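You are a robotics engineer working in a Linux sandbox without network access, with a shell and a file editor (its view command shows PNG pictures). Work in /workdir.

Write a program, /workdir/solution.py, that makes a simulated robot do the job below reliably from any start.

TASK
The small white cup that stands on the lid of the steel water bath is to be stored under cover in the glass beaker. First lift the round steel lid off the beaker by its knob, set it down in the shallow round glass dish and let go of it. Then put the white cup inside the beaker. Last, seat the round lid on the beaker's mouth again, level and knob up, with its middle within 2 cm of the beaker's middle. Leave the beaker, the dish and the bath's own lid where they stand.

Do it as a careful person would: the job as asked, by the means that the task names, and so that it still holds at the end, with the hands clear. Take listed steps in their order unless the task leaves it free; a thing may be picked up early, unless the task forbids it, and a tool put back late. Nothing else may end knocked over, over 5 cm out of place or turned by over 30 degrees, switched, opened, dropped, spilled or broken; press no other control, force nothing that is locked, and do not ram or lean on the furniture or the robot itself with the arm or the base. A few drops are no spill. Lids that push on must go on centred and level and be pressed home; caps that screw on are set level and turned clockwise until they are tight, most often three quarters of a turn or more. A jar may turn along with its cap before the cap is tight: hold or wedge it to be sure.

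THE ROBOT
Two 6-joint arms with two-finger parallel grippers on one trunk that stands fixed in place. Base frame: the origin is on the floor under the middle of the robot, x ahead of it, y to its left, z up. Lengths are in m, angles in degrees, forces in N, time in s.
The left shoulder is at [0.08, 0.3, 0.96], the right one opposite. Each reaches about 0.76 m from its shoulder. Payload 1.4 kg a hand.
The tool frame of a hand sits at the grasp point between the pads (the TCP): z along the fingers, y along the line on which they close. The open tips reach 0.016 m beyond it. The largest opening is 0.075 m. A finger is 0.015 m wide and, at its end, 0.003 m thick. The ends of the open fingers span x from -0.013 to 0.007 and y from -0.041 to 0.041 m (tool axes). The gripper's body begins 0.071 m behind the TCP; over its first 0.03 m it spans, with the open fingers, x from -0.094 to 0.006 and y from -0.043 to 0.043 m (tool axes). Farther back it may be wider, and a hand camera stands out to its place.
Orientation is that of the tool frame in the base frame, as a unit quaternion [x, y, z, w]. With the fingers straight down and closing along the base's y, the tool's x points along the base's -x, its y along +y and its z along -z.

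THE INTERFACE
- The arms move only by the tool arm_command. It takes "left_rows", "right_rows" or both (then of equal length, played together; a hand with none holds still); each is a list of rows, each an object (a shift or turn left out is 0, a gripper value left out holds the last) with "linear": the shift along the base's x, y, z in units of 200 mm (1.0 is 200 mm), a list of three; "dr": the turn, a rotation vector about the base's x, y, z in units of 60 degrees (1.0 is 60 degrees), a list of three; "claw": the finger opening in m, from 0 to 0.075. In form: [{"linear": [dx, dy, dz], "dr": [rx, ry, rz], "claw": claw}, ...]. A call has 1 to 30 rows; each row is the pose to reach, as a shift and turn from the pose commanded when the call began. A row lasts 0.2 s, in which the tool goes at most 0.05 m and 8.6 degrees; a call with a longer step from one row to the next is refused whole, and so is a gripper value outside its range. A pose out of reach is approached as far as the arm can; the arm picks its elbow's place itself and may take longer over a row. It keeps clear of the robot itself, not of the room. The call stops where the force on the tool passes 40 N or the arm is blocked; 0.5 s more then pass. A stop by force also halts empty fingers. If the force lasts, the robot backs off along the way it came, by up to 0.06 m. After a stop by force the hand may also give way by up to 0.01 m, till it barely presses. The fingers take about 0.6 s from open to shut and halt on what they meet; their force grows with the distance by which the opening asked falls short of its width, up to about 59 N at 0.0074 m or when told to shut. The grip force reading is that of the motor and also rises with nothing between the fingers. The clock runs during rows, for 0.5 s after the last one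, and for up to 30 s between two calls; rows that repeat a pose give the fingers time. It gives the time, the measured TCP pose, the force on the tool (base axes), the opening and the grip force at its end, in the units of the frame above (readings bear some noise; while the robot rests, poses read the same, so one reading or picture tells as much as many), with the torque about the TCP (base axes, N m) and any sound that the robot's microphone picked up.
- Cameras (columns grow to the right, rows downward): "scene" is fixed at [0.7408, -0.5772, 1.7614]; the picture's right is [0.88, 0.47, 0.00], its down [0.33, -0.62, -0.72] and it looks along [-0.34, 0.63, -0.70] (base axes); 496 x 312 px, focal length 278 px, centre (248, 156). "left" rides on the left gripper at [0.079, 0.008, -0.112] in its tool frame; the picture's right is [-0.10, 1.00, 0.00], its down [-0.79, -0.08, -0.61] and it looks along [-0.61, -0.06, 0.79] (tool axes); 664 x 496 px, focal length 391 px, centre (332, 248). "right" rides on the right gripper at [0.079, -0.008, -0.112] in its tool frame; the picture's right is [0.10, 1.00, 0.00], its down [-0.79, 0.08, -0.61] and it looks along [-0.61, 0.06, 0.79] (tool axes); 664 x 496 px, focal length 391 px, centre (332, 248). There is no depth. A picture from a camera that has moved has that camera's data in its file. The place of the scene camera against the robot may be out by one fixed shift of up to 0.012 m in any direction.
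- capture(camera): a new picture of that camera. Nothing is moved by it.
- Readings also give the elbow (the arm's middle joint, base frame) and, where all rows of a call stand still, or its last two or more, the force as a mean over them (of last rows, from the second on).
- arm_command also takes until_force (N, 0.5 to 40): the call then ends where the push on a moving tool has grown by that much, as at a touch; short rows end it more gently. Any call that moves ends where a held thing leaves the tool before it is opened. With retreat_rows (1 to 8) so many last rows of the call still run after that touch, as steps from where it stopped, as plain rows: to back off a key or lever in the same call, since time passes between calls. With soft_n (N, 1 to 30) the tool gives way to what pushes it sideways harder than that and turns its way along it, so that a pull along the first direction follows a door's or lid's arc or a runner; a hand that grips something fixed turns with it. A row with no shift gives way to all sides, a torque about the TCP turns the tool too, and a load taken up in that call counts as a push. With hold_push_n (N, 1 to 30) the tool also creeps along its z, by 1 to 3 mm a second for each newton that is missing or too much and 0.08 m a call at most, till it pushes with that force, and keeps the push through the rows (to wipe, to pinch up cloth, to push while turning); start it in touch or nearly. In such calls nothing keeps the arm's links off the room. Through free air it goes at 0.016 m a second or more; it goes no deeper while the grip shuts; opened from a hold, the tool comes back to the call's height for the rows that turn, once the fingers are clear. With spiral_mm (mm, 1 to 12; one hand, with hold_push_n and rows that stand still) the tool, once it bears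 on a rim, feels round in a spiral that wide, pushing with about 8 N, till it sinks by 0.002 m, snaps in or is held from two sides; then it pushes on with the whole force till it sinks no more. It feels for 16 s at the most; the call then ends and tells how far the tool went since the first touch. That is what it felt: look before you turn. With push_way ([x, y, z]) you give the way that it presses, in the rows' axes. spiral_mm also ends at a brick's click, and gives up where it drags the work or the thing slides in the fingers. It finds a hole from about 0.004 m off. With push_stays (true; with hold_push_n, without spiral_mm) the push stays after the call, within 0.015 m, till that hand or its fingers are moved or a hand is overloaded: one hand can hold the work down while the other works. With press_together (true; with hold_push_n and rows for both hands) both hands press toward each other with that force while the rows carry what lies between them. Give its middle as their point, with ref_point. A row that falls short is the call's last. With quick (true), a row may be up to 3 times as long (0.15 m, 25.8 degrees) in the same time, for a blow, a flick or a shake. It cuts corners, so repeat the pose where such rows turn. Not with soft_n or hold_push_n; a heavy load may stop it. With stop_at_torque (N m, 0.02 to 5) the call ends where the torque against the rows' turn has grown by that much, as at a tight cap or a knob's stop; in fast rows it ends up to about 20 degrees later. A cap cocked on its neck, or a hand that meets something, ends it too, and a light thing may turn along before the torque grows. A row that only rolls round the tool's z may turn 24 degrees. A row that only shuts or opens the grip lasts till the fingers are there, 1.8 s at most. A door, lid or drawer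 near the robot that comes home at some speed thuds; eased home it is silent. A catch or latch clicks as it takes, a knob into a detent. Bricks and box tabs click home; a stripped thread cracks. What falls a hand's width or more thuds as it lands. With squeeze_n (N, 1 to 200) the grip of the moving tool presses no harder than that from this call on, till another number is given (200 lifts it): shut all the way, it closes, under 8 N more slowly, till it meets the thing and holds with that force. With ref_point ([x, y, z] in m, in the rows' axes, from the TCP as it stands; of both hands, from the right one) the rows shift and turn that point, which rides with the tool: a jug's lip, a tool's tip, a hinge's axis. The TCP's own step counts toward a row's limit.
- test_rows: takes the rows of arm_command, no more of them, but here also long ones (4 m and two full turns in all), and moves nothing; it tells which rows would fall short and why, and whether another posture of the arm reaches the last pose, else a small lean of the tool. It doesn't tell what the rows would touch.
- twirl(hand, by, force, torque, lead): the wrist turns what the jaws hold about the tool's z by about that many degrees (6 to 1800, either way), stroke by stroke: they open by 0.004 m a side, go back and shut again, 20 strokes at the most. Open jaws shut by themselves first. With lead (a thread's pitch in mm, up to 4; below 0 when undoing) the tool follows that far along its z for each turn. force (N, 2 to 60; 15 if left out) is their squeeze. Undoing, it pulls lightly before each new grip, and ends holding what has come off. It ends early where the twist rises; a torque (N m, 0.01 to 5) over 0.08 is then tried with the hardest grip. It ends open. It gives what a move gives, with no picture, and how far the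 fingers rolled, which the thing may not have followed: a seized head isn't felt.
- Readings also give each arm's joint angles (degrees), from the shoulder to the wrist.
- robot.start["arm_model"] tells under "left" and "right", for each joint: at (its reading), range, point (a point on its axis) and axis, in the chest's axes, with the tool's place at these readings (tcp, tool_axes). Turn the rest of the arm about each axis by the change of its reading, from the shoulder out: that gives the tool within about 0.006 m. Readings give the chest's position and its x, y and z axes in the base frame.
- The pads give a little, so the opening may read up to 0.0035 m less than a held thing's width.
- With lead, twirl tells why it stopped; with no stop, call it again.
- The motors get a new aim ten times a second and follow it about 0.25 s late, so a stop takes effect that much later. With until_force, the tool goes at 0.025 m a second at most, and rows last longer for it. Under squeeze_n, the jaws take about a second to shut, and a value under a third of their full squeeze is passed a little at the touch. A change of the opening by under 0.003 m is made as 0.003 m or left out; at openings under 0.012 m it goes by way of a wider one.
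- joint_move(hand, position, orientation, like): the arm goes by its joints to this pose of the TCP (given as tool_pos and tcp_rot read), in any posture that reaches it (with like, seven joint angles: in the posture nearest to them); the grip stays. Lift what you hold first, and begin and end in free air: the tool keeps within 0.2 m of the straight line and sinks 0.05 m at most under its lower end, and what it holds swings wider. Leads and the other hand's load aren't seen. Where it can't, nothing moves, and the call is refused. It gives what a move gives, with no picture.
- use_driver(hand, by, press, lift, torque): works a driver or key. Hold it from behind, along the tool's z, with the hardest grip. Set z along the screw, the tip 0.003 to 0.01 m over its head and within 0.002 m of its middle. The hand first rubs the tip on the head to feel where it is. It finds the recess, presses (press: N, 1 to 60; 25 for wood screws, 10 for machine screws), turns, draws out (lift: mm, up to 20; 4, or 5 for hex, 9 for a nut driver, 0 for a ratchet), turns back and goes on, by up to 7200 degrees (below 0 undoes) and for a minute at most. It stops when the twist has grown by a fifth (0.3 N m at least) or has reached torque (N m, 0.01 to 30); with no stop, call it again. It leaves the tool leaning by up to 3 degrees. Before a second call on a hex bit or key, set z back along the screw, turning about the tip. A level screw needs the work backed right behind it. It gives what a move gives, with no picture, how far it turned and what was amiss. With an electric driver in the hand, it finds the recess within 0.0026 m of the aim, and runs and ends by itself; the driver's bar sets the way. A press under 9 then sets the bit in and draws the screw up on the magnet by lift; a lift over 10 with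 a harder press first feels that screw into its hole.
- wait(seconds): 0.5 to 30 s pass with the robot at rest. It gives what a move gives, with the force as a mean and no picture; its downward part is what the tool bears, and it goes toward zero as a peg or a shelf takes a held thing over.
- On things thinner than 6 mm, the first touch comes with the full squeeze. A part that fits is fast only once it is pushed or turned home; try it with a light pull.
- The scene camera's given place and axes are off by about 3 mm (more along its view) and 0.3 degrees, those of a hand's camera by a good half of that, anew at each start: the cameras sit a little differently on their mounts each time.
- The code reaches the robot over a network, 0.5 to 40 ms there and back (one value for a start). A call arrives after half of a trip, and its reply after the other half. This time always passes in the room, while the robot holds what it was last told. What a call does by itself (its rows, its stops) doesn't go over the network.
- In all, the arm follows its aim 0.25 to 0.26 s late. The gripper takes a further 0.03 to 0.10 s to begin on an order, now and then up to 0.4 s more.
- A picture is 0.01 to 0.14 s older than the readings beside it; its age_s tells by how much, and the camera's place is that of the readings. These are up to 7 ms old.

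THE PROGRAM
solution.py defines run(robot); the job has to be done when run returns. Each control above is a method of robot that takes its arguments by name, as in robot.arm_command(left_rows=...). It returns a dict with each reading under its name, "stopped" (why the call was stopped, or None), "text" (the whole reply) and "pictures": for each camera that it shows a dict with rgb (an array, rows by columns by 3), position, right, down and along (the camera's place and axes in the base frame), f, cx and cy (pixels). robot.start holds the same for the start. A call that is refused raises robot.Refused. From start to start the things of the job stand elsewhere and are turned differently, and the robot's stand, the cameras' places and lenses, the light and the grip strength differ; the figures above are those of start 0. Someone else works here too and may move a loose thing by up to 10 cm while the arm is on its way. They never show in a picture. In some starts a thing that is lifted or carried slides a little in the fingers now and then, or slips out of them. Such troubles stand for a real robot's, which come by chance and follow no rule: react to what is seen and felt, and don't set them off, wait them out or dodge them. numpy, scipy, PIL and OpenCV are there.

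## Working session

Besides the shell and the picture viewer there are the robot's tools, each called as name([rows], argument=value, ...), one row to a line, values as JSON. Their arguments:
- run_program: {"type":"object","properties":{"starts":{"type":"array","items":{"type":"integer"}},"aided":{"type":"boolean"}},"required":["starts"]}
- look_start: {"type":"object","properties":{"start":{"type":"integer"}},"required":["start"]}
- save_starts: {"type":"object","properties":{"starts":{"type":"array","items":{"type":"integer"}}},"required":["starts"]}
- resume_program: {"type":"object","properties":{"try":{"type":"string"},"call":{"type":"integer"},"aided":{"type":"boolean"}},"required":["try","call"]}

Start 0 reads:
clock: 0.0
left_tool_pos: [0.3067, 0.2999, 0.8847]
left_tcp_rot: [0.004, 1.0, 0.002, 0.003]
left_wrist_force: [0.4, -1.0, 0.5]
left_moment: [-0.01, -0.01, -0.02]
left_width: 0.075
left_gripper_force: 0.0
left_joint angles: [0.3, 7.9, 0.0, 118.3, 53.6, 90.3, -0.3]
left_elbow: [0.1158, 0.3002, 1.221]
right_tool_pos: [0.3067, -0.2998, 0.8845]
right_tcp_rot: [-0.004, 1.0, -0.002, 0.003]
right_wrist_force: [0.2, 0.8, -0.1]
right_moment: [-0.01, -0.02, -0.02]
right_width: 0.075
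right_gripper_force: 0.0
right_joint angles: [0.3, 7.9, 0.0, 118.3, 53.5, 90.2, -0.3]
right_elbow: [0.1161, -0.2999, 1.221]
chest position: [-0.0001, 0.0, 0.9599]
chest axes: [[1.0, 0.0, 0.0], [0.0, 1.0, 0.0], [0.0, 0.0, 1.0]]
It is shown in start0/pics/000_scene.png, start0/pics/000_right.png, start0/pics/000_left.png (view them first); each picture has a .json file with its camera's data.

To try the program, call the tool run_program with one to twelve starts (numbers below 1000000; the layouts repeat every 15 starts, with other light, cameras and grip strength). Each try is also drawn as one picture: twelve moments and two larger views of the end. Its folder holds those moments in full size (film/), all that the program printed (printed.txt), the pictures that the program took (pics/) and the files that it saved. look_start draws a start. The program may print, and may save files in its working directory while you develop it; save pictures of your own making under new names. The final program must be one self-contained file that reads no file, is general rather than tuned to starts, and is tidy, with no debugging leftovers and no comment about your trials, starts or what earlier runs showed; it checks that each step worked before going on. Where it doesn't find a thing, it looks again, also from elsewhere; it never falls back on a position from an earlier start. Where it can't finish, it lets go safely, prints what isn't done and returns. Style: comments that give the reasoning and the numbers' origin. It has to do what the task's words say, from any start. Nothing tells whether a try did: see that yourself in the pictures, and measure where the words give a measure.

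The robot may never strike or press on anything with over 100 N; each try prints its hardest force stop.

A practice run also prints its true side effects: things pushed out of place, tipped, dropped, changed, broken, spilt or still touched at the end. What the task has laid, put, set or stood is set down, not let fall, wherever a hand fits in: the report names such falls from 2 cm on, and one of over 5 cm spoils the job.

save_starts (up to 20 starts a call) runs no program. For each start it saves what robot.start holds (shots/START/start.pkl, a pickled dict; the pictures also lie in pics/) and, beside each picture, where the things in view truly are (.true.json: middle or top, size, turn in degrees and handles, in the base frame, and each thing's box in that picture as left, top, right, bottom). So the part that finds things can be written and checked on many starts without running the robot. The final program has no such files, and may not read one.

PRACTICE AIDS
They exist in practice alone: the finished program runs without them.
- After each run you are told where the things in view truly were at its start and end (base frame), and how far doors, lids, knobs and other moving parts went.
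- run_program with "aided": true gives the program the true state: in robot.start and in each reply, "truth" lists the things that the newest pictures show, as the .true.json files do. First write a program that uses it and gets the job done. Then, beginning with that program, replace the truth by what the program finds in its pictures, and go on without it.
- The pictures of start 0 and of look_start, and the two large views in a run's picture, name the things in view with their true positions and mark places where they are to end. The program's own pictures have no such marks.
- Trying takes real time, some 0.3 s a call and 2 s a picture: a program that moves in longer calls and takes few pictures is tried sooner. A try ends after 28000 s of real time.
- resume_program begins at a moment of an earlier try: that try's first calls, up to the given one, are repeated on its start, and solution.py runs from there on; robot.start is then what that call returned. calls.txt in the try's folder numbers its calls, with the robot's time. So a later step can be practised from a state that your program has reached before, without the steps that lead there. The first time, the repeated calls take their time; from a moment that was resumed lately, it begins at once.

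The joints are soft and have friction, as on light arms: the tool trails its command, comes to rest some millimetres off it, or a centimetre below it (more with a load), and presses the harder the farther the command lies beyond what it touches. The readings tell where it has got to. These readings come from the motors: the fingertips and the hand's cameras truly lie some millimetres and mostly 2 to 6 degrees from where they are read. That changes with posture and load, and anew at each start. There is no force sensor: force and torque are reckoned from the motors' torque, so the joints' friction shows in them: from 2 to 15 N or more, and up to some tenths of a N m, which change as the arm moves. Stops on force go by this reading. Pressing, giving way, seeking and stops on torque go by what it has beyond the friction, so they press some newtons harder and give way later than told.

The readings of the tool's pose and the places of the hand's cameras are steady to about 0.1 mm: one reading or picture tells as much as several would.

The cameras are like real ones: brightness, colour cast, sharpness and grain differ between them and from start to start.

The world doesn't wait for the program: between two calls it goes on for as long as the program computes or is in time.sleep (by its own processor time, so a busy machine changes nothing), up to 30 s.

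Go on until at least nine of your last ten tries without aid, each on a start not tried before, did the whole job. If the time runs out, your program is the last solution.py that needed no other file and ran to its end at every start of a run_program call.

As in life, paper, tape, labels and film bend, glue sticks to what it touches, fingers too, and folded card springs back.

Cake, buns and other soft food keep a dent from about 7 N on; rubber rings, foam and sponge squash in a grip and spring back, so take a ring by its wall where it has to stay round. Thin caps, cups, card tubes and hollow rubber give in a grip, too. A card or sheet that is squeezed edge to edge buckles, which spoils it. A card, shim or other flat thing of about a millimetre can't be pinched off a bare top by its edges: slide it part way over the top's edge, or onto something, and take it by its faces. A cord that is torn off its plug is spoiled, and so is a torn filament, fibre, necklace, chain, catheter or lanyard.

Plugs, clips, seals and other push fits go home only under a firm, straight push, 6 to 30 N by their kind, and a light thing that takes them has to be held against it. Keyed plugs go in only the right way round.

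```bash
cd /workdir; ls -laR . | head -50; for f in start0/pics/*.json; do echo $f; cat $f; echo; done; nproc; free -g; python3 -c "import cv2, scipy, numpy; print(cv2.__version__, scipy.__version__, numpy.__version__)"; pip list 2>/dev/null
```

```text
.:
total 16
drwxr-xr-x  4 agent agent 4096 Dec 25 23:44 .
drwxr-xr-x 22 root  root  4096 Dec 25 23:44 ..
drwxr-xr-x  2 agent agent 4096 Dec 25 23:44 pics
drwxr-xr-x  3 agent agent 4096 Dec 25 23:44 start0

./pics:
total 8
drwxr-xr-x 2 agent agent 4096 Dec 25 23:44 .
drwxr-xr-x 4 agent agent 4096 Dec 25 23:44 ..

./start0:
total 12
drwxr-xr-x 3 agent agent 4096 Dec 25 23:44 .
drwxr-xr-x 4 agent agent 4096 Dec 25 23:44 ..
drwxr-xr-x 2 agent agent 4096 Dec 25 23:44 pics

./start0/pics:
total 1016
drwxr-xr-x 2 agent agent   4096 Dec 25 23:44 .
drwxr-xr-x 3 agent agent   4096 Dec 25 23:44 ..
-rw-r--r-- 1 agent agent    198 Jan  1  1970 000_left.json
-rw-r--r-- 1 agent agent 346561 Jan  1  1970 000_left.png
-rw-r--r-- 1 agent agent    200 Jan  1  1970 000_right.json
-rw-r--r-- 1 agent agent 413203 Jan  1  1970 000_right.png
-rw-r--r-- 1 agent agent    198 Jan  1  1970 000_scene.json
-rw-r--r-- 1 agent agent 254972 Jan  1  1970 000_scene.png
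start0/pics/000_left.json
{"position": [0.2274, 0.309, 0.9969], "right": [0.1047, 0.9945, 0.0052], "down": [0.7839, -0.0858, 0.6149], "along": [0.6119, -0.0604, -0.7886], "f": 391.1, "cx": 332.0, "cy": 248.0, "age_s": 0.125}
start0/pics/000_right.json
{"position": [0.2261, -0.3076, 0.9957], "right": [-0.1086, 0.9941, -0.0047], "down": [0.7832, 0.0885, 0.6154], "along": [0.6122, 0.0631, -0.7882], "f": 391.1, "cx": 332.0, "cy": 248.0, "age_s": 0.125}
start0/pics/000_scene.json
{"position": [0.7408, -0.5772, 1.7614], "right": [0.8825, 0.4704, 0.0], "down": [0.3282, -0.6158, -0.7163], "along": [-0.3369, 0.6321, -0.6978], "f": 278.3, "cx": 248.0, "cy": 156.0, "age_s": 0.115}
2
               total        used        free      shared  buff/cache   available
Mem:               3           0           3           0           0           3
Swap:              0           0           0
4.12.0 1.16.1 2.3.5
```

View /workdir/start0/pics/000_scene.png

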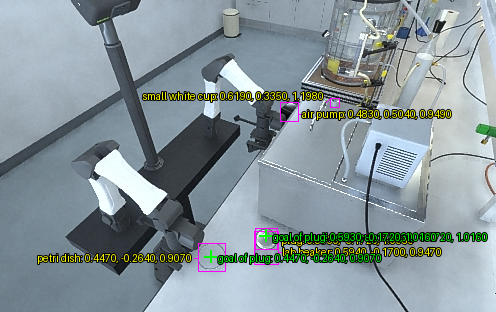

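View /workdir/start0/pics/000_right.png

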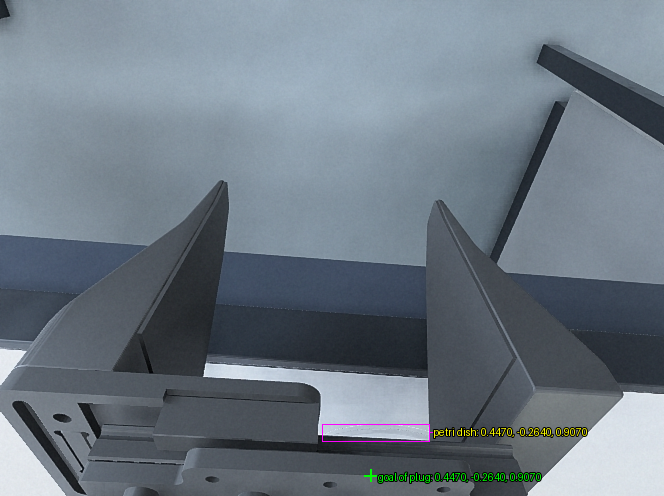

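View /workdir/start0/pics/000_left.png

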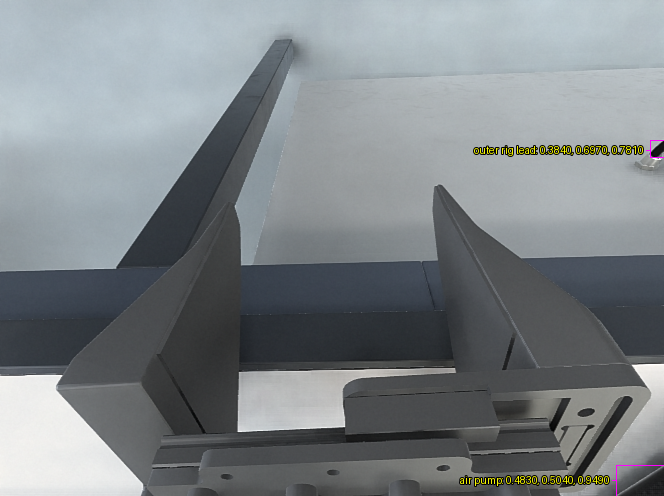

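save_starts(starts=[0,1,2,3,4,5,6,7,8,9,10,11,12,13,14])

```text
shots/0: start.pkl, pics/000_scene.true.json, pics/000_right.true.json, pics/000_left.true.json
shots/1: start.pkl, pics/000_scene.true.json, pics/000_right.true.json, pics/000_left.true.json
shots/2: start.pkl, pics/000_scene.true.json, pics/000_right.true.json, pics/000_left.true.json
shots/3: start.pkl, pics/000_scene.true.json, pics/000_right.true.json, pics/000_left.true.json
shots/4: start.pkl, pics/000_scene.true.json, pics/000_right.true.json, pics/000_left.true.json
shots/5: start.pkl, pics/000_scene.true.json, pics/000_right.true.json, pics/000_left.true.json
shots/6: start.pkl, pics/000_scene.true.json, pics/000_right.true.json, pics/000_left.true.json
shots/7: start.pkl, pics/000_scene.true.json, pics/000_right.true.json, pics/000_left.true.json
shots/8: start.pkl, pics/000_scene.true.json, pics/000_right.true.json, pics/000_left.true.json
shots/9: start.pkl, pics/000_scene.true.json, pics/000_right.true.json, pics/000_left.true.json
shots/10: start.pkl, pics/000_scene.true.json, pics/000_right.true.json, pics/000_left.true.json
shots/11: start.pkl, pics/000_scene.true.json, pics/000_right.true.json, pics/000_left.true.json
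shots/12: start.pkl, pics/000_scene.true.json, pics/000_right.true.json, pics/000_left.true.json
shots/13: start.pkl, pics/000_scene.true.json, pics/000_right.true.json, pics/000_left.true.json
shots/14: start.pkl, pics/000_scene.true.json, pics/000_right.true.json, pics/000_left.true.json
```

look_start(start=1)

```text
clock: 0.0
left_tool_pos: [0.307, 0.2993, 0.8843]
left_tcp_rot: [0.004, 1.0, 0.0, 0.003]
left_wrist_force: [0.3, -0.4, -0.8]
left_moment: [-0.02, 0.03, -0.01]
left_width: 0.0749
left_gripper_force: 0.0
left_joint angles: [0.2, 8.0, 0.0, 118.3, 53.4, 90.0, -0.2]
left_elbow: [0.117, 0.3, 1.221]
right_tool_pos: [0.3032, -0.2985, 0.8842]
right_tcp_rot: [-0.003, 1.0, 0.003, -0.004]
right_wrist_force: [0.0, -0.5, -0.4]
right_moment: [0.0, 0.0, -0.02]
right_width: 0.0749
right_gripper_force: 0.1
right_joint angles: [0.1, 8.0, 0.0, 118.4, 54.1, 89.7, -0.3]
right_elbow: [0.1169, -0.3001, 1.2211]
chest position: [0.0001, -0.0001, 0.9599]
chest axes: [[1.0, 0.0, 0.0], [0.0, 1.0, 0.0], [0.0, 0.0, 1.0]]
pictures: runs/002_start1/pics/000_scene.png, runs/002_start1/pics/000_right.png, runs/002_start1/pics/000_left.png
```

```bash
cd /workdir; ls -R shots/0; cat shots/0/pics/000_scene.true.json; echo; python3 -c "
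import pickle, numpy as np
d=pickle.load(open('shots/0/start.pkl','rb'))
for k,v in d.items():
    if k=='pictures':
        for c,p in v.items(): print(c,{a:(b if a!='rgb' else b.shape) for a,b in p.items()})
    else: print(k,repr(v))
"
```

```text
shots/0:
pics
start.pkl

shots/0/pics:
000_left.json
000_left.png
000_left.true.json
000_right.json
000_right.png
000_right.true.json
000_scene.json
000_scene.png
000_scene.true.json
{"time_s": 0.0, "things": [{"name": "plug", "centre": [0.593, -0.172, 1.008], "size": [0.068, 0.068, 0.027], "yaw": -115.0, "tilt": 0, "foot_top_z": [0.995, 1.022], "handles": [[0.593, -0.172, 1.017]], "box": [255, 228, 277, 249]}, {"name": "petri dish", "centre": [0.447, -0.264, 0.907], "size": [0.088, 0.088, 0.014], "yaw": 127.0, "tilt": 0, "foot_top_z": [0.9, 0.914], "box": [198, 243, 225, 271]}, {"name": "small white cup", "centre": [0.619, 0.335, 1.198], "size": [0.03, 0.029, 0.021], "yaw": -90.0, "tilt": 0, "foot_top_z": [1.187, 1.208], "box": [330, 98, 339, 107]}, {"name": "lab beaker", "centre": [0.594, -0.17, 0.947], "size": [0.075, 0.071, 0.095], "yaw": -115.0, "tilt": 0, "foot_top_z": [0.9, 0.995], "box": [254, 231, 278, 264]}, {"name": "air pump", "centre": [0.483, 0.504, 0.949], "size": [0.237, 0.108, 0.098], "yaw": -15.0, "tilt": 0, "foot_top_z": [0.9, 0.998], "box": [280, 102, 298, 121]}, {"name": "outer rig lead", "centre": [0.384, 0.697, 0.781], "corners": [[0.449, 0.672, 0.558], [0.45, 0.814, 0.923], [0.45, 0.814, 0.923], [0.342, 0.678, 0.817]], "top_z": 0.923}]}
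stopped None
text 'clock: 0.0\nleft_tool_pos: [0.3067, 0.2999, 0.8847]\nleft_tcp_rot: [0.004, 1.0, 0.002, 0.003]\nleft_wrist_force: [0.4, -1.0, 0.5]\nleft_moment: [-0.01, -0.01, -0.02]\nleft_width: 0.075\nleft_gripper_force: 0.0\nleft_joint angles: [0.3, 7.9, 0.0, 118.3, 53.6, 90.3, -0.3]\nleft_elbow: [0.1158, 0.3002, 1.221]\nright_tool_pos: [0.3067, -0.2998, 0.8845]\nright_tcp_rot: [-0.004, 1.0, -0.002, 0.003]\nright_wrist_force: [0.2, 0.8, -0.1]\nright_moment: [-0.01, -0.02, -0.02]\nright_width: 0.075\nright_gripper_force: 0.0\nright_joint angles: [0.3, 7.9, 0.0, 118.3, 53.5, 90.2, -0.3]\nright_elbow: [0.1161, -0.2999, 1.221]\nchest position: [-0.0001, 0.0, 0.9599]\nchest axes: [[1.0, 0.0, 0.0], [0.0, 1.0, 0.0], [0.0, 0.0, 1.0]]'
clock 0.0
left_tool_pos [0.3067, 0.2999, 0.8847]
left_tcp_rot [0.004, 1.0, 0.002, 0.003]
left_wrist_force [0.4, -1.0, 0.5]
left_moment [-0.01, -0.01, -0.02]
left_width 0.075
left_gripper_force 0.0
left_joint angles [0.3, 7.9, 0.0, 118.3, 53.6, 90.3, -0.3]
left_elbow [0.1158, 0.3002, 1.221]
right_tool_pos [0.3067, -0.2998, 0.8845]
right_tcp_rot [-0.004, 1.0, -0.002, 0.003]
right_wrist_force [0.2, 0.8, -0.1]
right_moment [-0.01, -0.02, -0.02]
right_width 0.075
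right_gripper_force 0.0
right_joint angles [0.3, 7.9, 0.0, 118.3, 53.5, 90.2, -0.3]
right_elbow [0.1161, -0.2999, 1.221]
chest position [-0.0001, 0.0, 0.9599]
chest axes [[1.0, 0.0, 0.0], [0.0, 1.0, 0.0], [0.0, 0.0, 1.0]]
scene {'position': array([ 0.7408, -0.5772,  1.7614]), 'right': array([0.8825, 0.4704, 0.    ]), 'down': array([ 0.3282, -0.6158, -0.7163]), 'along': array([-0.3369,  0.6321, -0.6978]), 'f': 278.3, 'cx': 248.0, 'cy': 156.0, 'age_s': 0.115, 'rgb': (312, 496, 3)}
right {'position': array([ 0.2261, -0.3076,  0.9957]), 'right': array([-0.1086,  0.9941, -0.0047]), 'down': array([0.7832, 0.0885, 0.6154]), 'along': array([ 0.6122,  0.0631, -0.7882]), 'f': 391.1, 'cx': 332.0, 'cy': 248.0, 'age_s': 0.125, 'rgb': (496, 664, 3)}
left {'position': array([0.2274, 0.309 , 0.9969]), 'right': array([0.1047, 0.9945, 0.0052]), 'down': array([ 0.7839, -0.0858,  0.6149]), 'along': array([ 0.6119, -0.0604, -0.7886]), 'f': 391.1, 'cx': 332.0, 'cy': 248.0, 'age_s': 0.125, 'rgb': (496, 664, 3)}
arm_model {'left': {'at': [0.25, 7.93, 0.0, 118.26, 53.55, 90.3, -0.28], 'range': [[-148.0, 173.0], [-88.0, 118.0], [0.0, 0.0], [2.0, 175.0], [-88.0, 88.0], [2.0, 178.0], [-118.0, 118.0]], 'point': [[0.06, 0.3, -0.0409], [0.08, 0.2999, 0.0], [0.08, 0.2999, 0.0], [0.1164, 0.2997, 0.2615], [0.3496, 0.2987, 0.1652], [0.3894, 0.2986, 0.0914], [0.3501, 0.2989, 0.0559]], 'axis': [[0.0, 0.0, -1.0], [0.0044, 1.0, 0.0], [0.0, 0.0, 0.0], [0.0044, 1.0, 0.0], [0.0044, 1.0, 0.0], [1.0, -0.0044, 0.0044], [-0.0045, -0.0052, 1.0]], 'slides': [False, False, False, False, False, False, False], 'tcp': [0.3066, 0.3, -0.0753], 'tool_axes': [[-0.9999, 0.0093, -0.0044], [0.0093, 0.9999, 0.0052], [0.0045, 0.0052, -1.0]]}, 'right': {'at': [0.28, 7.93, 0.0, 118.34, 53.45, 90.23, -0.25], 'range': [[-148.0, 173.0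], [-88.0, 118.0], [0.0, 0.0], [2.0, 175.0], [-88.0, 88.0], [2.0, 178.0], [-118.0, 118.0]], 'point': [[0.06, -0.3, -0.0409], [0.08, -0.2999, 0.0], [0.08, -0.2999, 0.0], [0.1164, -0.2997, 0.2615], [0.3495, -0.2986, 0.1649], [0.3893, -0.2984, 0.0911], [0.35, -0.2987, 0.0556]], 'axis': [[0.0, 0.0, 1.0], [-0.0048, 1.0, 0.0], [0.0, 0.0, 0.0], [-0.0048, 1.0, 0.0], [-0.0048, 1.0, 0.0], [-1.0, -0.0048, -0.0049], [0.0049, -0.004, -1.0]], 'slides': [False, False, False, False, False, False, False], 'tcp': [0.3066, -0.2997, -0.0756], 'tool_axes': [[-0.9999, -0.0093, -0.0049], [-0.0093, 1.0, -0.0041], [0.0049, -0.004, -1.0]]}}
```

```bash
cd /workdir; python3 -c "
import json
for s in range(15):
    d=json.load(open(f'shots/{s}/pics/000_scene.true.json'))
    c=json.load(open(f'shots/{s}/pics/000_scene.json'))
    print(s,c)
    for t in (d if isinstance(d,list) else d.get('things',d)):
        print('   ',t)
" | cut -c1-330
```

```text
0 {'position': [0.7408, -0.5772, 1.7614], 'right': [0.8825, 0.4704, 0.0], 'down': [0.3282, -0.6158, -0.7163], 'along': [-0.3369, 0.6321, -0.6978], 'f': 278.3, 'cx': 248.0, 'cy': 156.0, 'age_s': 0.115}
    {'name': 'plug', 'centre': [0.593, -0.172, 1.008], 'size': [0.068, 0.068, 0.027], 'yaw': -115.0, 'tilt': 0, 'foot_top_z': [0.995, 1.022], 'handles': [[0.593, -0.172, 1.017]], 'box': [255, 228, 277, 249]}
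    {'name': 'petri dish', 'centre': [0.447, -0.264, 0.907], 'size': [0.088, 0.088, 0.014], 'yaw': 127.0, 'tilt': 0, 'foot_top_z': [0.9, 0.914], 'box': [198, 243, 225, 271]}
    {'name': 'small white cup', 'centre': [0.619, 0.335, 1.198], 'size': [0.03, 0.029, 0.021], 'yaw': -90.0, 'tilt': 0, 'foot_top_z': [1.187, 1.208], 'box': [330, 98, 339, 107]}
    {'name': 'lab beaker', 'centre': [0.594, -0.17, 0.947], 'size': [0.075, 0.071, 0.095], 'yaw': -115.0, 'tilt': 0, 'foot_top_z': [0.9, 0.995], 'box': [254, 231, 278, 264]}
    {'name': 'air pump', 'centre': [0.483, 0.504, 0.949], 'size': [0.237, 0.108, 0.098], 'yaw': -15.0, 'tilt': 0, 'foot_top_z': [0.9, 0.998], 'box': [280, 102, 298, 121]}
    {'name': 'outer rig lead', 'centre': [0.384, 0.697, 0.781], 'corners': [[0.449, 0.672, 0.558], [0.45, 0.814, 0.923], [0.45, 0.814, 0.923], [0.342, 0.678, 0.817]], 'top_z': 0.923}
1 {'position': [-0.1512, -0.6208, 2.1682], 'right': [0.6992, -0.7149, 0.0], 'down': [-0.537, -0.5252, -0.6601], 'along': [0.4719, 0.4616, -0.7512], 'f': 385.0, 'cx': 248.0, 'cy': 156.0, 'age_s': 0.133}
    {'name': 'plug', 'centre': [0.464, -0.189, 1.008], 'size': [0.068, 0.068, 0.027], 'yaw': -140.0, 'tilt': 0, 'foot_top_z': [0.995, 1.022], 'handles': [[0.464, -0.189, 1.017]], 'box': [275, 204, 294, 221]}
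    {'name': 'petri dish', 'centre': [0.474, -0.405, 0.907], 'size': [0.088, 0.088, 0.014], 'yaw': 120.0, 'tilt': 0, 'foot_top_z': [0.9, 0.914], 'box': [318, 249, 344, 274]}
    {'name': 'small white cup', 'centre': [0.619, 0.335, 1.198], 'size': [0.03, 0.029, 0.021], 'yaw': -90.0, 'tilt': 0, 'foot_top_z': [1.187, 1.208], 'box': [210, 79, 218, 87]}
    {'name': 'lab beaker', 'centre': [0.465, -0.188, 0.947], 'size': [0.075, 0.071, 0.095], 'yaw': -139.0, 'tilt': 0, 'foot_top_z': [0.9, 0.995], 'box': [273, 208, 294, 228]}
    {'name': 'air pump', 'centre': [0.483, 0.504, 0.949], 'size': [0.237, 0.108, 0.098], 'yaw': -15.0, 'tilt': 0, 'foot_top_z': [0.9, 0.998], 'box': [141, 103, 193, 147]}
    {'name': 'air pump knob', 'centre': [0.468, 0.503, 1.004], 'handles': [[0.468, 0.503, 1.006]], 'moves': 'turns', 'axis': [0.0, 0.0, -1.0], 'pivot': [0.468, 0.503, 0.998], 'now': 0.0, 'shut_open': [0.0, 270.0], 'box': [162, 113, 170, 120]}
    {'name': 'outer rig lead', 'centre': [0.384, 0.697, 0.781], 'corners': [[0.449, 0.672, 0.558], [0.45, 0.814, 0.923], [0.45, 0.814, 0.923], [0.342, 0.678, 0.817]], 'top_z': 0.923, 'box': [123, 99, 155, 166]}
    {'name': 'inner rig lead', 'centre': [0.387, 0.722, 0.779], 'corners': [[0.464, 0.814, 0.923], [0.464, 0.814, 0.923], [0.346, 0.714, 0.875], [0.349, 0.709, 0.784]], 'top_z': 0.923, 'box': [122, 98, 150, 162]}
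2 {'position': [-0.2764, -0.5312, 2.0905], 'right': [0.5745, -0.8185, 0.0], 'down': [-0.5617, -0.3942, -0.7274], 'along': [0.5954, 0.4179, -0.6863], 'f': 428.6, 'cx': 248.0, 'cy': 156.0, 'age_s': 0.033}
    {'name': 'plug', 'centre': [0.514, -0.16, 1.008], 'size': [0.068, 0.068, 0.027], 'yaw': -122.0, 'tilt': 0, 'foot_top_z': [0.995, 1.022], 'handles': [[0.514, -0.16, 1.017]], 'box': [284, 211, 305, 228]}
    {'name': 'petri dish', 'centre': [0.534, -0.368, 0.907], 'size': [0.088, 0.088, 0.014], 'yaw': 72.0, 'tilt': 0, 'foot_top_z': [0.9, 0.914], 'box': [338, 250, 366, 276]}
    {'name': 'small white cup', 'centre': [0.619, 0.335, 1.198], 'size': [0.03, 0.029, 0.021], 'yaw': -90.0, 'tilt': 0, 'foot_top_z': [1.187, 1.208], 'box': [189, 96, 197, 105]}
    {'name': 'lab beaker', 'centre': [0.515, -0.158, 0.947], 'size': [0.075, 0.071, 0.095], 'yaw': -122.0, 'tilt': 0, 'foot_top_z': [0.9, 0.995], 'box': [282, 211, 306, 246]}
    {'name': 'air pump', 'centre': [0.483, 0.504, 0.949], 'size': [0.237, 0.108, 0.098], 'yaw': -15.0, 'tilt': 0, 'foot_top_z': [0.9, 0.998], 'box': [109, 129, 171, 160]}
    {'name': 'air pump knob', 'centre': [0.468, 0.503, 1.004], 'handles': [[0.468, 0.503, 1.006]], 'moves': 'turns', 'axis': [0.0, 0.0, -1.0], 'pivot': [0.468, 0.503, 0.998], 'now': 0.0, 'shut_open': [0.0, 270.0], 'box': [133, 143, 143, 150]}
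    {'name': 'outer rig lead', 'centre': [0.384, 0.697, 0.781], 'corners': [[0.449, 0.672, 0.558], [0.45, 0.814, 0.923], [0.45, 0.814, 0.923], [0.342, 0.678, 0.817]], 'top_z': 0.923, 'box': [85, 134, 100, 148]}
3 {'position': [0.0608, -0.4267, 1.8988], 'right': [0.7016, -0.7125, 0.0], 'down': [-0.5285, -0.5204, -0.6707], 'along': [0.4779, 0.4706, -0.7417], 'f': 310.7, 'cx': 248.0, 'cy': 156.0, 'age_s': 0.037}
    {'name': 'plug', 'centre': [0.554, -0.229, 1.008], 'size': [0.068, 0.068, 0.027], 'yaw': 95.0, 'tilt': 0, 'foot_top_z': [0.995, 1.022], 'handles': [[0.554, -0.229, 1.017]], 'box': [302, 218, 323, 237]}
    {'name': 'petri dish', 'centre': [0.56, -0.372, 0.907], 'size': [0.088, 0.088, 0.014], 'yaw': 5.0, 'tilt': 0, 'foot_top_z': [0.9, 0.914], 'box': [331, 254, 359, 282]}
    {'name': 'small white cup', 'centre': [0.619, 0.335, 1.198], 'size': [0.03, 0.029, 0.021], 'yaw': -90.0, 'tilt': 0, 'foot_top_z': [1.187, 1.208], 'box': [204, 89, 212, 98]}
    {'name': 'lab beaker', 'centre': [0.554, -0.231, 0.947], 'size': [0.075, 0.071, 0.095], 'yaw': 95.0, 'tilt': 0, 'foot_top_z': [0.9, 0.995], 'box': [298, 222, 323, 251]}
    {'name': 'air pump', 'centre': [0.483, 0.504, 0.949], 'size': [0.237, 0.108, 0.098], 'yaw': -15.0, 'tilt': 0, 'foot_top_z': [0.9, 0.998], 'box': [133, 117, 187, 162]}
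    {'name': 'air pump knob', 'centre': [0.468, 0.503, 1.004], 'handles': [[0.468, 0.503, 1.006]], 'moves': 'turns', 'axis': [0.0, 0.0, -1.0], 'pivot': [0.468, 0.503, 0.998], 'now': 0.0, 'shut_open': [0.0, 270.0], 'box': [155, 127, 163, 134]}
    {'name': 'outer rig lead', 'centre': [0.384, 0.697, 0.781], 'corners': [[0.449, 0.672, 0.558], [0.45, 0.814, 0.923], [0.45, 0.814, 0.923], [0.342, 0.678, 0.817]], 'top_z': 0.923, 'box': [115, 113, 147, 179]}
    {'name': 'inner rig lead', 'centre': [0.387, 0.722, 0.779], 'corners': [[0.464, 0.814, 0.923], [0.464, 0.814, 0.923], [0.346, 0.714, 0.875], [0.349, 0.709, 0.784]], 'top_z': 0.923, 'box': [114, 112, 149, 175]}
4 {'position': [0.8561, -1.0846, 1.8097], 'right': [0.9112, 0.4119, 0.0], 'down': [0.2006, -0.4437, -0.8734], 'along': [-0.3598, 0.7959, -0.487], 'f': 428.6, 'cx': 248.0, 'cy': 156.0, 'age_s': 0.032}
    {'name': 'plug', 'centre': [0.516, -0.089, 1.008], 'size': [0.068, 0.068, 0.027], 'yaw': 9.0, 'tilt': 0, 'foot_top_z': [0.995, 1.022], 'handles': [[0.516, -0.089, 1.017]], 'box': [272, 213, 294, 228]}
    {'name': 'petri dish', 'centre': [0.373, -0.208, 0.907], 'size': [0.088, 0.088, 0.014], 'yaw': -36.0, 'tilt': 0, 'foot_top_z': [0.9, 0.914], 'box': [210, 243, 239, 266]}
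    {'name': 'small white cup', 'centre': [0.569, 0.385, 1.198], 'size': [0.03, 0.029, 0.021], 'yaw': -90.0, 'tilt': 0, 'foot_top_z': [1.187, 1.208], 'box': [339, 104, 348, 112]}
    {'name': 'lab beaker', 'centre': [0.514, -0.089, 0.947], 'size': [0.075, 0.071, 0.095], 'yaw': 9.0, 'tilt': 0, 'foot_top_z': [0.9, 0.995], 'box': [270, 218, 294, 252]}
    {'name': 'steel bath lid', 'centre': [0.565, 0.21, 1.207], 'size': [0.408, 0.207, 0.049], 'yaw': -90.0, 'tilt': 0, 'foot_top_z': [1.183, 1.232], 'handles': [[0.545, 0.276, 1.227]], 'box': [279, 102, 371, 164]}
    {'name': 'air pump', 'centre': [0.433, 0.554, 0.949], 'size': [0.237, 0.108, 0.098], 'yaw': -15.0, 'tilt': 0, 'foot_top_z': [0.9, 0.998], 'box': [287, 123, 298, 134]}
    {'name': 'rotameter valve', 'centre': [0.56, 0.453, 1.288], 'handles': [[0.558, 0.453, 1.288]], 'moves': 'turns', 'axis': [1.0, 0.0, 0.0], 'pivot': [0.571, 0.453, 1.288], 'now': 0.0, 'shut_open': [0.0, 270.0], 'box': [344, 75, 351, 81]}
5 {'position': [-0.0073, 0.6874, 2.2685], 'right': [-0.7995, -0.6007, 0.0], 'down': [-0.4959, 0.6601, -0.5643], 'along': [0.3389, -0.4511, -0.8256], 'f': 428.6, 'cx': 248.0, 'cy': 156.0, 'age_s': 0.03}
    {'name': 'plug', 'centre': [0.527, -0.103, 1.008], 'size': [0.068, 0.068, 0.027], 'yaw': 127.0, 'tilt': 0, 'foot_top_z': [0.995, 1.022], 'handles': [[0.527, -0.103, 1.017]], 'box': [251, 133, 270, 148]}
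    {'name': 'petri dish', 'centre': [0.392, -0.236, 0.907], 'size': [0.088, 0.088, 0.014], 'yaw': 23.0, 'tilt': 0, 'foot_top_z': [0.9, 0.914], 'box': [297, 139, 319, 159]}
    {'name': 'small white cup', 'centre': [0.569, 0.435, 1.198], 'size': [0.03, 0.029, 0.021], 'yaw': -90.0, 'tilt': 0, 'foot_top_z': [1.187, 1.208], 'box': [130, 208, 142, 220]}
    {'name': 'lab beaker', 'centre': [0.528, -0.104, 0.947], 'size': [0.075, 0.071, 0.095], 'yaw': 127.0, 'tilt': 0, 'foot_top_z': [0.9, 0.995], 'box': [251, 132, 270, 162]}
    {'name': 'steel bath lid', 'centre': [0.565, 0.26, 1.207], 'size': [0.408, 0.207, 0.049], 'yaw': -90.0, 'tilt': 0, 'foot_top_z': [1.183, 1.232], 'handles': [[0.545, 0.326, 1.227]], 'box': [105, 116, 249, 246]}
    {'name': 'air pump', 'centre': [0.433, 0.604, 0.949], 'size': [0.237, 0.108, 0.098], 'yaw': -15.0, 'tilt': 0, 'foot_top_z': [0.9, 0.998], 'box': [110, 274, 165, 312]}
    {'name': 'rotameter valve', 'centre': [0.56, 0.503, 1.288], 'handles': [[0.558, 0.503, 1.288]], 'moves': 'turns', 'axis': [1.0, 0.0, 0.0], 'pivot': [0.571, 0.503, 1.288], 'now': 0.0, 'shut_open': [0.0, 270.0], 'box': [106, 214, 118, 225]}
6 {'position': [0.0755, 0.9144, 2.0337], 'right': [-0.907, -0.4211, 0.0], 'down': [-0.2991, 0.6443, -0.7038], 'along': [0.2964, -0.6384, -0.7104], 'f': 428.6, 'cx': 248.0, 'cy': 156.0, 'age_s': 0.083}
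    {'name': 'plug', 'centre': [0.454, -0.244, 1.008], 'size': [0.068, 0.068, 0.027], 'yaw': 62.0, 'tilt': 0, 'foot_top_z': [0.995, 1.022], 'handles': [[0.454, -0.244, 1.017]], 'box': [278, 114, 297, 127]}
    {'name': 'petri dish', 'centre': [0.596, -0.353, 0.907], 'size': [0.088, 0.088, 0.014], 'yaw': -56.0, 'tilt': 0, 'foot_top_z': [0.9, 0.914], 'box': [253, 104, 274, 120]}
    {'name': 'small white cup', 'centre': [0.619, 0.335, 1.198], 'size': [0.03, 0.029, 0.021], 'yaw': -90.0, 'tilt': 0, 'foot_top_z': [1.187, 1.208], 'box': [148, 168, 159, 181]}
    {'name': 'lab beaker', 'centre': [0.453, -0.246, 0.947], 'size': [0.075, 0.071, 0.095], 'yaw': 63.0, 'tilt': 0, 'foot_top_z': [0.9, 0.995], 'box': [277, 116, 297, 145]}
    {'name': 'air pump', 'centre': [0.483, 0.504, 0.949], 'size': [0.237, 0.108, 0.098], 'yaw': -15.0, 'tilt': 0, 'foot_top_z': [0.9, 0.998], 'box': [132, 251, 221, 312]}
    {'name': 'air pump knob', 'centre': [0.468, 0.503, 1.004], 'handles': [[0.468, 0.503, 1.006]], 'moves': 'turns', 'axis': [0.0, 0.0, -1.0], 'pivot': [0.468, 0.503, 0.998], 'now': 0.0, 'shut_open': [0.0, 270.0], 'box': [172, 280, 185, 293]}
7 {'position': [0.8824, -0.8431, 1.7658], 'right': [0.8558, 0.5173, 0.0], 'down': [0.3271, -0.5412, -0.7747], 'along': [-0.4007, 0.663, -0.6323], 'f': 295.8, 'cx': 248.0, 'cy': 156.0, 'age_s': 0.102}
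    {'name': 'plug', 'centre': [0.513, -0.386, 1.008], 'size': [0.068, 0.068, 0.027], 'yaw': 111.0, 'tilt': 0, 'foot_top_z': [0.995, 1.022], 'handles': [[0.513, -0.386, 1.017]], 'box': [210, 216, 232, 234]}
    {'name': 'petri dish', 'centre': [0.467, -0.498, 0.907], 'size': [0.088, 0.088, 0.014], 'yaw': -93.0, 'tilt': 0, 'foot_top_z': [0.9, 0.914], 'box': [176, 248, 205, 275]}
    {'name': 'small white cup', 'centre': [0.619, 0.235, 1.198], 'size': [0.03, 0.029, 0.021], 'yaw': -90.0, 'tilt': 0, 'foot_top_z': [1.187, 1.208], 'box': [326, 93, 334, 101]}
    {'name': 'lab beaker', 'centre': [0.514, -0.388, 0.947], 'size': [0.075, 0.071, 0.095], 'yaw': 111.0, 'tilt': 0, 'foot_top_z': [0.9, 0.995], 'box': [210, 222, 233, 252]}
    {'name': 'air pump', 'centre': [0.483, 0.404, 0.949], 'size': [0.237, 0.108, 0.098], 'yaw': -15.0, 'tilt': 0, 'foot_top_z': [0.9, 0.998]}
    {'name': 'outer rig lead', 'centre': [0.384, 0.597, 0.781], 'corners': [[0.449, 0.572, 0.558], [0.45, 0.714, 0.923], [0.45, 0.714, 0.923], [0.342, 0.578, 0.817]], 'top_z': 0.923}
    {'name': 'inner rig lead', 'centre': [0.387, 0.622, 0.779], 'corners': [[0.464, 0.714, 0.923], [0.464, 0.714, 0.923], [0.346, 0.614, 0.875], [0.349, 0.609, 0.784]], 'top_z': 0.923}
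8 {'position': [0.1629, 0.6366, 1.7615], 'right': [-0.8341, -0.5517, 0.0], 'down': [-0.4062, 0.6142, -0.6766], 'along': [0.3732, -0.5643, -0.7364], 'f': 343.0, 'cx': 248.0, 'cy': 156.0, 'age_s': 0.08}
    {'name': 'plug', 'centre': [0.519, -0.132, 1.008], 'size': [0.068, 0.068, 0.027], 'yaw': -120.0, 'tilt': 0, 'foot_top_z': [0.995, 1.022], 'handles': [[0.519, -0.132, 1.017]], 'box': [276, 121, 295, 136]}
    {'name': 'petri dish', 'centre': [0.579, -0.313, 0.907], 'size': [0.088, 0.088, 0.014], 'yaw': -53.0, 'tilt': 0, 'foot_top_z': [0.9, 0.914], 'box': [281, 105, 304, 122]}
    {'name': 'small white cup', 'centre': [0.619, 0.335, 1.198], 'size': [0.03, 0.029, 0.021], 'yaw': -90.0, 'tilt': 0, 'foot_top_z': [1.187, 1.208], 'box': [139, 157, 154, 172]}
    {'name': 'lab beaker', 'centre': [0.52, -0.13, 0.947], 'size': [0.075, 0.071, 0.095], 'yaw': -120.0, 'tilt': 0, 'foot_top_z': [0.9, 0.995], 'box': [275, 127, 295, 156]}
    {'name': 'air pump', 'centre': [0.483, 0.504, 0.949], 'size': [0.237, 0.108, 0.098], 'yaw': -15.0, 'tilt': 0, 'foot_top_z': [0.9, 0.998], 'box': [113, 251, 197, 312]}
    {'name': 'air pump knob', 'centre': [0.468, 0.503, 1.004], 'handles': [[0.468, 0.503, 1.006]], 'moves': 'turns', 'axis': [0.0, 0.0, -1.0], 'pivot': [0.468, 0.503, 0.998], 'now': 0.0, 'shut_open': [0.0, 270.0], 'box': [154, 294, 170, 311]}
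9 {'position': [-0.0756, 0.4583, 1.9021], 'right': [-0.6005, -0.7996, 0.0], 'down': [-0.5688, 0.4271, -0.7029], 'along': [0.5621, -0.4221, -0.7113], 'f': 428.6, 'cx': 248.0, 'cy': 156.0, 'age_s': 0.04}
    {'name': 'plug', 'centre': [0.504, -0.114, 1.008], 'size': [0.068, 0.068, 0.027], 'yaw': 4.0, 'tilt': 0, 'foot_top_z': [0.995, 1.022], 'handles': [[0.504, -0.114, 1.017]], 'box': [276, 166, 300, 184]}
    {'name': 'petri dish', 'centre': [0.384, -0.216, 0.907], 'size': [0.088, 0.088, 0.014], 'yaw': -41.0, 'tilt': 0, 'foot_top_z': [0.9, 0.914], 'box': [324, 191, 355, 218]}
    {'name': 'small white cup', 'centre': [0.569, 0.385, 1.198], 'size': [0.03, 0.029, 0.021], 'yaw': -90.0, 'tilt': 0, 'foot_top_z': [1.187, 1.208], 'box': [85, 190, 101, 206]}
    {'name': 'lab beaker', 'centre': [0.502, -0.114, 0.947], 'size': [0.075, 0.071, 0.095], 'yaw': 4.0, 'tilt': 0, 'foot_top_z': [0.9, 0.995], 'box': [274, 174, 300, 205]}
    {'name': 'steel bath lid', 'centre': [0.565, 0.21, 1.207], 'size': [0.408, 0.207, 0.049], 'yaw': -90.0, 'tilt': 0, 'foot_top_z': [1.183, 1.232], 'handles': [[0.545, 0.276, 1.227]], 'box': [65, 110, 266, 244]}
    {'name': 'air pump', 'centre': [0.433, 0.554, 0.949], 'size': [0.237, 0.108, 0.098], 'yaw': -15.0, 'tilt': 0, 'foot_top_z': [0.9, 0.998], 'box': [41, 283, 98, 312]}
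    {'name': 'rotameter valve', 'centre': [0.56, 0.453, 1.288], 'handles': [[0.558, 0.453, 1.288]], 'moves': 'turns', 'axis': [1.0, 0.0, 0.0], 'pivot': [0.571, 0.453, 1.288], 'now': 0.0, 'shut_open': [0.0, 270.0], 'box': [41, 181, 55, 196]}
10 {'position': [0.046, 0.6682, 1.6652], 'right': [-0.7912, -0.6115, 0.0], 'down': [-0.3926, 0.5081, -0.7666], 'along': [0.4688, -0.6066, -0.6421], 'f': 341.5, 'cx': 248.0, 'cy': 156.0, 'age_s': 0.036}
    {'name': 'plug', 'centre': [0.466, -0.143, 1.008], 'size': [0.068, 0.068, 0.027], 'yaw': -177.0, 'tilt': 0, 'foot_top_z': [0.995, 1.022], 'handles': [[0.466, -0.143, 1.017]], 'box': [284, 128, 305, 142]}
    {'name': 'petri dish', 'centre': [0.511, -0.297, 0.907], 'size': [0.088, 0.088, 0.014], 'yaw': -151.0, 'tilt': 0, 'foot_top_z': [0.9, 0.914], 'box': [292, 123, 316, 139]}
    {'name': 'small white cup', 'centre': [0.619, 0.335, 1.198], 'size': [0.03, 0.029, 0.021], 'yaw': -90.0, 'tilt': 0, 'foot_top_z': [1.187, 1.208], 'box': [127, 130, 141, 145]}
    {'name': 'lab beaker', 'centre': [0.468, -0.143, 0.947], 'size': [0.075, 0.071, 0.095], 'yaw': -177.0, 'tilt': 0, 'foot_top_z': [0.9, 0.995], 'box': [282, 131, 306, 164]}
    {'name': 'air pump', 'centre': [0.483, 0.504, 0.949], 'size': [0.237, 0.108, 0.098], 'yaw': -15.0, 'tilt': 0, 'foot_top_z': [0.9, 0.998], 'box': [92, 229, 181, 312]}
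    {'name': 'air pump knob', 'centre': [0.468, 0.503, 1.004], 'handles': [[0.468, 0.503, 1.006]], 'moves': 'turns', 'axis': [0.0, 0.0, -1.0], 'pivot': [0.468, 0.503, 0.998], 'now': 0.0, 'shut_open': [0.0, 270.0], 'box': [127, 266, 143, 282]}
    {'name': 'outer rig lead', 'centre': [0.384, 0.697, 0.781], 'corners': [[0.449, 0.672, 0.558], [0.45, 0.814, 0.923], [0.45, 0.814, 0.923], [0.342, 0.678, 0.817]], 'top_z': 0.923}
11 {'position': [0.2262, 0.6261, 1.7961], 'right': [-0.9362, -0.3514, 0.0], 'down': [-0.2352, 0.6267, -0.7429], 'along': [0.261, -0.6956, -0.6694], 'f': 428.6, 'cx': 248.0, 'cy': 156.0, 'age_s': 0.03}
    {'name': 'plug', 'centre': [0.419, -0.167, 1.008], 'size': [0.068, 0.068, 0.027], 'yaw': 99.0, 'tilt': 0, 'foot_top_z': [0.995, 1.022], 'handles': [[0.419, -0.167, 1.017]], 'box': [270, 167, 295, 185]}
    {'name': 'petri dish', 'centre': [0.433, -0.401, 0.907], 'size': [0.088, 0.088, 0.014], 'yaw': 38.0, 'tilt': 0, 'foot_top_z': [0.9, 0.914], 'box': [285, 136, 313, 157]}
    {'name': 'small white cup', 'centre': [0.569, 0.285, 1.198], 'size': [0.03, 0.029, 0.021], 'yaw': -90.0, 'tilt': 0, 'foot_top_z': [1.187, 1.208], 'box': [116, 235, 135, 255]}
    {'name': 'lab beaker', 'centre': [0.419, -0.169, 0.947], 'size': [0.075, 0.071, 0.095], 'yaw': 99.0, 'tilt': 0, 'foot_top_z': [0.9, 0.995], 'box': [269, 172, 296, 209]}
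    {'name': 'air pump', 'centre': [0.433, 0.454, 0.949], 'size': [0.237, 0.108, 0.098], 'yaw': -15.0, 'tilt': 0, 'foot_top_z': [0.9, 0.998]}
    {'name': 'steel bath lid', 'centre': [0.565, 0.11, 1.207], 'size': [0.408, 0.207, 0.049], 'yaw': -90.0, 'tilt': 0, 'foot_top_z': [1.183, 1.232], 'handles': [[0.545, 0.176, 1.227]], 'box': [76, 115, 260, 284]}
    {'name': 'rotameter valve', 'centre': [0.56, 0.353, 1.288], 'handles': [[0.558, 0.353, 1.288]], 'moves': 'turns', 'axis': [1.0, 0.0, 0.0], 'pivot': [0.571, 0.353, 1.288], 'now': 0.0, 'shut_open': [0.0, 270.0], 'box': [83, 238, 104, 255]}
    {'name': 'centre boss thumb screw', 'centre': [0.652, 0.438, 1.226], 'handles': [[0.648, 0.436, 1.226]], 'moves': 'turns', 'axis': [-0.92, -0.39, 0.0], 'pivot': [0.664, 0.443, 1.226], 'now': -0.0, 'shut_open': [0.0, 180.0], 'box': [3, 294, 28, 303]}
12 {'position': [0.0854, -1.173, 1.7959], 'right': [0.9476, -0.3194, 0.0], 'down': [-0.1638, -0.486, -0.8585], 'along': [0.2742, 0.8135, -0.5129], 'f': 385.4, 'cx': 248.0, 'cy': 156.0, 'age_s': 0.066}
    {'name': 'plug', 'centre': [0.525, -0.3, 1.008], 'size': [0.068, 0.068, 0.027], 'yaw': 124.0, 'tilt': 0, 'foot_top_z': [0.995, 1.022], 'handles': [[0.525, -0.3, 1.017]], 'box': [278, 206, 299, 220]}
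    {'name': 'petri dish', 'centre': [0.429, -0.439, 0.907], 'size': [0.088, 0.088, 0.014], 'yaw': 119.0, 'tilt': 0, 'foot_top_z': [0.9, 0.914], 'box': [262, 258, 291, 284]}
    {'name': 'lab beaker', 'centre': [0.526, -0.301, 0.947], 'size': [0.075, 0.071, 0.095], 'yaw': 124.0, 'tilt': 0, 'foot_top_z': [0.9, 0.995], 'box': [277, 212, 299, 242]}
    {'name': 'air pump knob', 'centre': [0.418, 0.453, 1.004], 'handles': [[0.418, 0.453, 1.006]], 'moves': 'turns', 'axis': [0.0, 0.0, -1.0], 'pivot': [0.418, 0.453, 0.998], 'now': 0.0, 'shut_open': [0.0, 270.0]}
    {'name': 'air pump', 'centre': [0.433, 0.454, 0.949], 'size': [0.237, 0.108, 0.098], 'yaw': -15.0, 'tilt': 0, 'foot_top_z': [0.9, 0.998], 'box': [181, 118, 219, 144]}
    {'name': 'steel bath lid', 'centre': [0.565, 0.11, 1.207], 'size': [0.408, 0.207, 0.049], 'yaw': -90.0, 'tilt': 0, 'foot_top_z': [1.183, 1.232], 'handles': [[0.545, 0.176, 1.227]], 'box': [218, 88, 304, 137]}
    {'name': 'beige supply hose', 'centre': [0.7, 0.437, 1.125], 'corners': [[0.782, 0.422, 1.327], [0.64, 0.479, 1.07], [0.611, 0.353, 1.29], [0.773, 0.4, 1.299]], 'top_z': 1.327, 'box': [248, 47, 280, 90]}
    {'name': 'outer rig lead', 'centre': [0.334, 0.647, 0.781], 'corners': [[0.399, 0.622, 0.558], [0.4, 0.764, 0.923], [0.4, 0.764, 0.923], [0.292, 0.628, 0.817]], 'top_z': 0.923, 'box': [172, 123, 181, 161]}
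    {'name': 'beige pump hose', 'centre': [0.611, 0.587, 0.913], 'corners': [[0.8, 0.517, 0.95], [0.778, 0.582, 0.921], [0.434, 0.574, 0.909], [0.404, 0.52, 0.924]], 'top_z': 0.95}
13 {'position': [1.0567, -0.8253, 1.9935], 'right': [0.7934, 0.6087, 0.0], 'down': [0.3955, -0.5155, -0.7602], 'along': [-0.4627, 0.6031, -0.6497], 'f': 380.1, 'cx': 248.0, 'cy': 156.0, 'age_s': 0.092}
    {'name': 'plug', 'centre': [0.461, -0.084, 1.008], 'size': [0.068, 0.068, 0.027], 'yaw': 43.0, 'tilt': 0, 'foot_top_z': [0.995, 1.022], 'handles': [[0.461, -0.084, 1.017]], 'box': [234, 192, 253, 206]}
    {'name': 'petri dish', 'centre': [0.493, -0.346, 0.907], 'size': [0.088, 0.088, 0.014], 'yaw': 80.0, 'tilt': 0, 'foot_top_z': [0.9, 0.914], 'box': [189, 256, 216, 281]}
    {'name': 'small white cup', 'centre': [0.569, 0.435, 1.198], 'size': [0.03, 0.029, 0.021], 'yaw': -90.0, 'tilt': 0, 'foot_top_z': [1.187, 1.208], 'box': [342, 97, 350, 105]}
    {'name': 'lab beaker', 'centre': [0.46, -0.085, 0.947], 'size': [0.075, 0.071, 0.095], 'yaw': 43.0, 'tilt': 0, 'foot_top_z': [0.9, 0.995], 'box': [233, 199, 253, 224]}
    {'name': 'steel bath lid', 'centre': [0.565, 0.26, 1.207], 'size': [0.408, 0.207, 0.049], 'yaw': -90.0, 'tilt': 0, 'foot_top_z': [1.183, 1.232], 'handles': [[0.545, 0.326, 1.227]], 'box': [269, 92, 362, 163]}
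    {'name': 'air pump', 'centre': [0.433, 0.604, 0.949], 'size': [0.237, 0.108, 0.098], 'yaw': -15.0, 'tilt': 0, 'foot_top_z': [0.9, 0.998]}
    {'name': 'rotameter valve', 'centre': [0.56, 0.503, 1.288], 'handles': [[0.558, 0.503, 1.288]], 'moves': 'turns', 'axis': [1.0, 0.0, 0.0], 'pivot': [0.571, 0.503, 1.288], 'now': 0.0, 'shut_open': [0.0, 270.0], 'box': [352, 70, 359, 76]}
14 {'position': [0.329, 0.5921, 1.9249], 'right': [-0.9796, -0.2011, 0.0], 'down': [-0.1649, 0.8034, -0.5721], 'along': [0.1151, -0.5604, -0.8202], 'f': 392.7, 'cx': 248.0, 'cy': 156.0, 'age_s': 0.098}
    {'name': 'plug', 'centre': [0.387, -0.158, 1.008], 'size': [0.068, 0.068, 0.027], 'yaw': 116.0, 'tilt': 0, 'foot_top_z': [0.995, 1.022], 'handles': [[0.387, -0.158, 1.017]], 'box': [270, 122, 292, 140]}
    {'name': 'petri dish', 'centre': [0.472, -0.335, 0.907], 'size': [0.088, 0.088, 0.014], 'yaw': 102.0, 'tilt': 0, 'foot_top_z': [0.9, 0.914], 'box': [250, 94, 276, 115]}
    {'name': 'small white cup', 'centre': [0.569, 0.385, 1.198], 'size': [0.03, 0.029, 0.021], 'yaw': -90.0, 'tilt': 0, 'foot_top_z': [1.187, 1.208], 'box': [139, 261, 156, 279]}
    {'name': 'lab beaker', 'centre': [0.388, -0.16, 0.947], 'size': [0.075, 0.071, 0.095], 'yaw': 116.0, 'tilt': 0, 'foot_top_z': [0.9, 0.995], 'box': [268, 122, 293, 158]}
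    {'name': 'steel bath lid', 'centre': [0.565, 0.21, 1.207], 'size': [0.408, 0.207, 0.049], 'yaw': -90.0, 'tilt': 0, 'foot_top_z': [1.183, 1.232], 'handles': [[0.545, 0.276, 1.227]], 'box': [96, 116, 246, 300]}
    {'name': 'air pump', 'centre': [0.433, 0.554, 0.949], 'size': [0.237, 0.108, 0.098], 'yaw': -15.0, 'tilt': 0, 'foot_top_z': [0.9, 0.998]}
    {'name': 'rotameter valve', 'centre': [0.56, 0.453, 1.288], 'handles': [[0.558, 0.453, 1.288]], 'moves': 'turns', 'axis': [1.0, 0.0, 0.0], 'pivot': [0.571, 0.453, 1.288], 'now': 0.0, 'shut_open': [0.0, 270.0], 'box': [118, 286, 136, 302]}
```

```bash
cd /workdir; mkdir -p dev; cat > dev/mont.py <<'E'
import cv2, numpy as np, pickle
for g in range(4):
    ims=[]
    for s in range(g*4,g*4+4):
        if s<15:
            d=pickle.load(open(f'shots/{s}/start.pkl','rb'))
            im=cv2.resize(d['pictures']['scene']['rgb'][:,:,::-1],None,fx=2,fy=2,interpolation=cv2.INTER_CUBIC)
            cv2.putText(im,str(s),(10,30),0,1,(0,0,255),2)
        else: im=np.zeros_like(ims[0])
        ims.append(im)
    cv2.imwrite(f'dev/m{g}.png',np.vstack([np.hstack(ims[:2]),np.hstack(ims[2:])]))
E
python3 dev/mont.py
```

```text
(no output)
```

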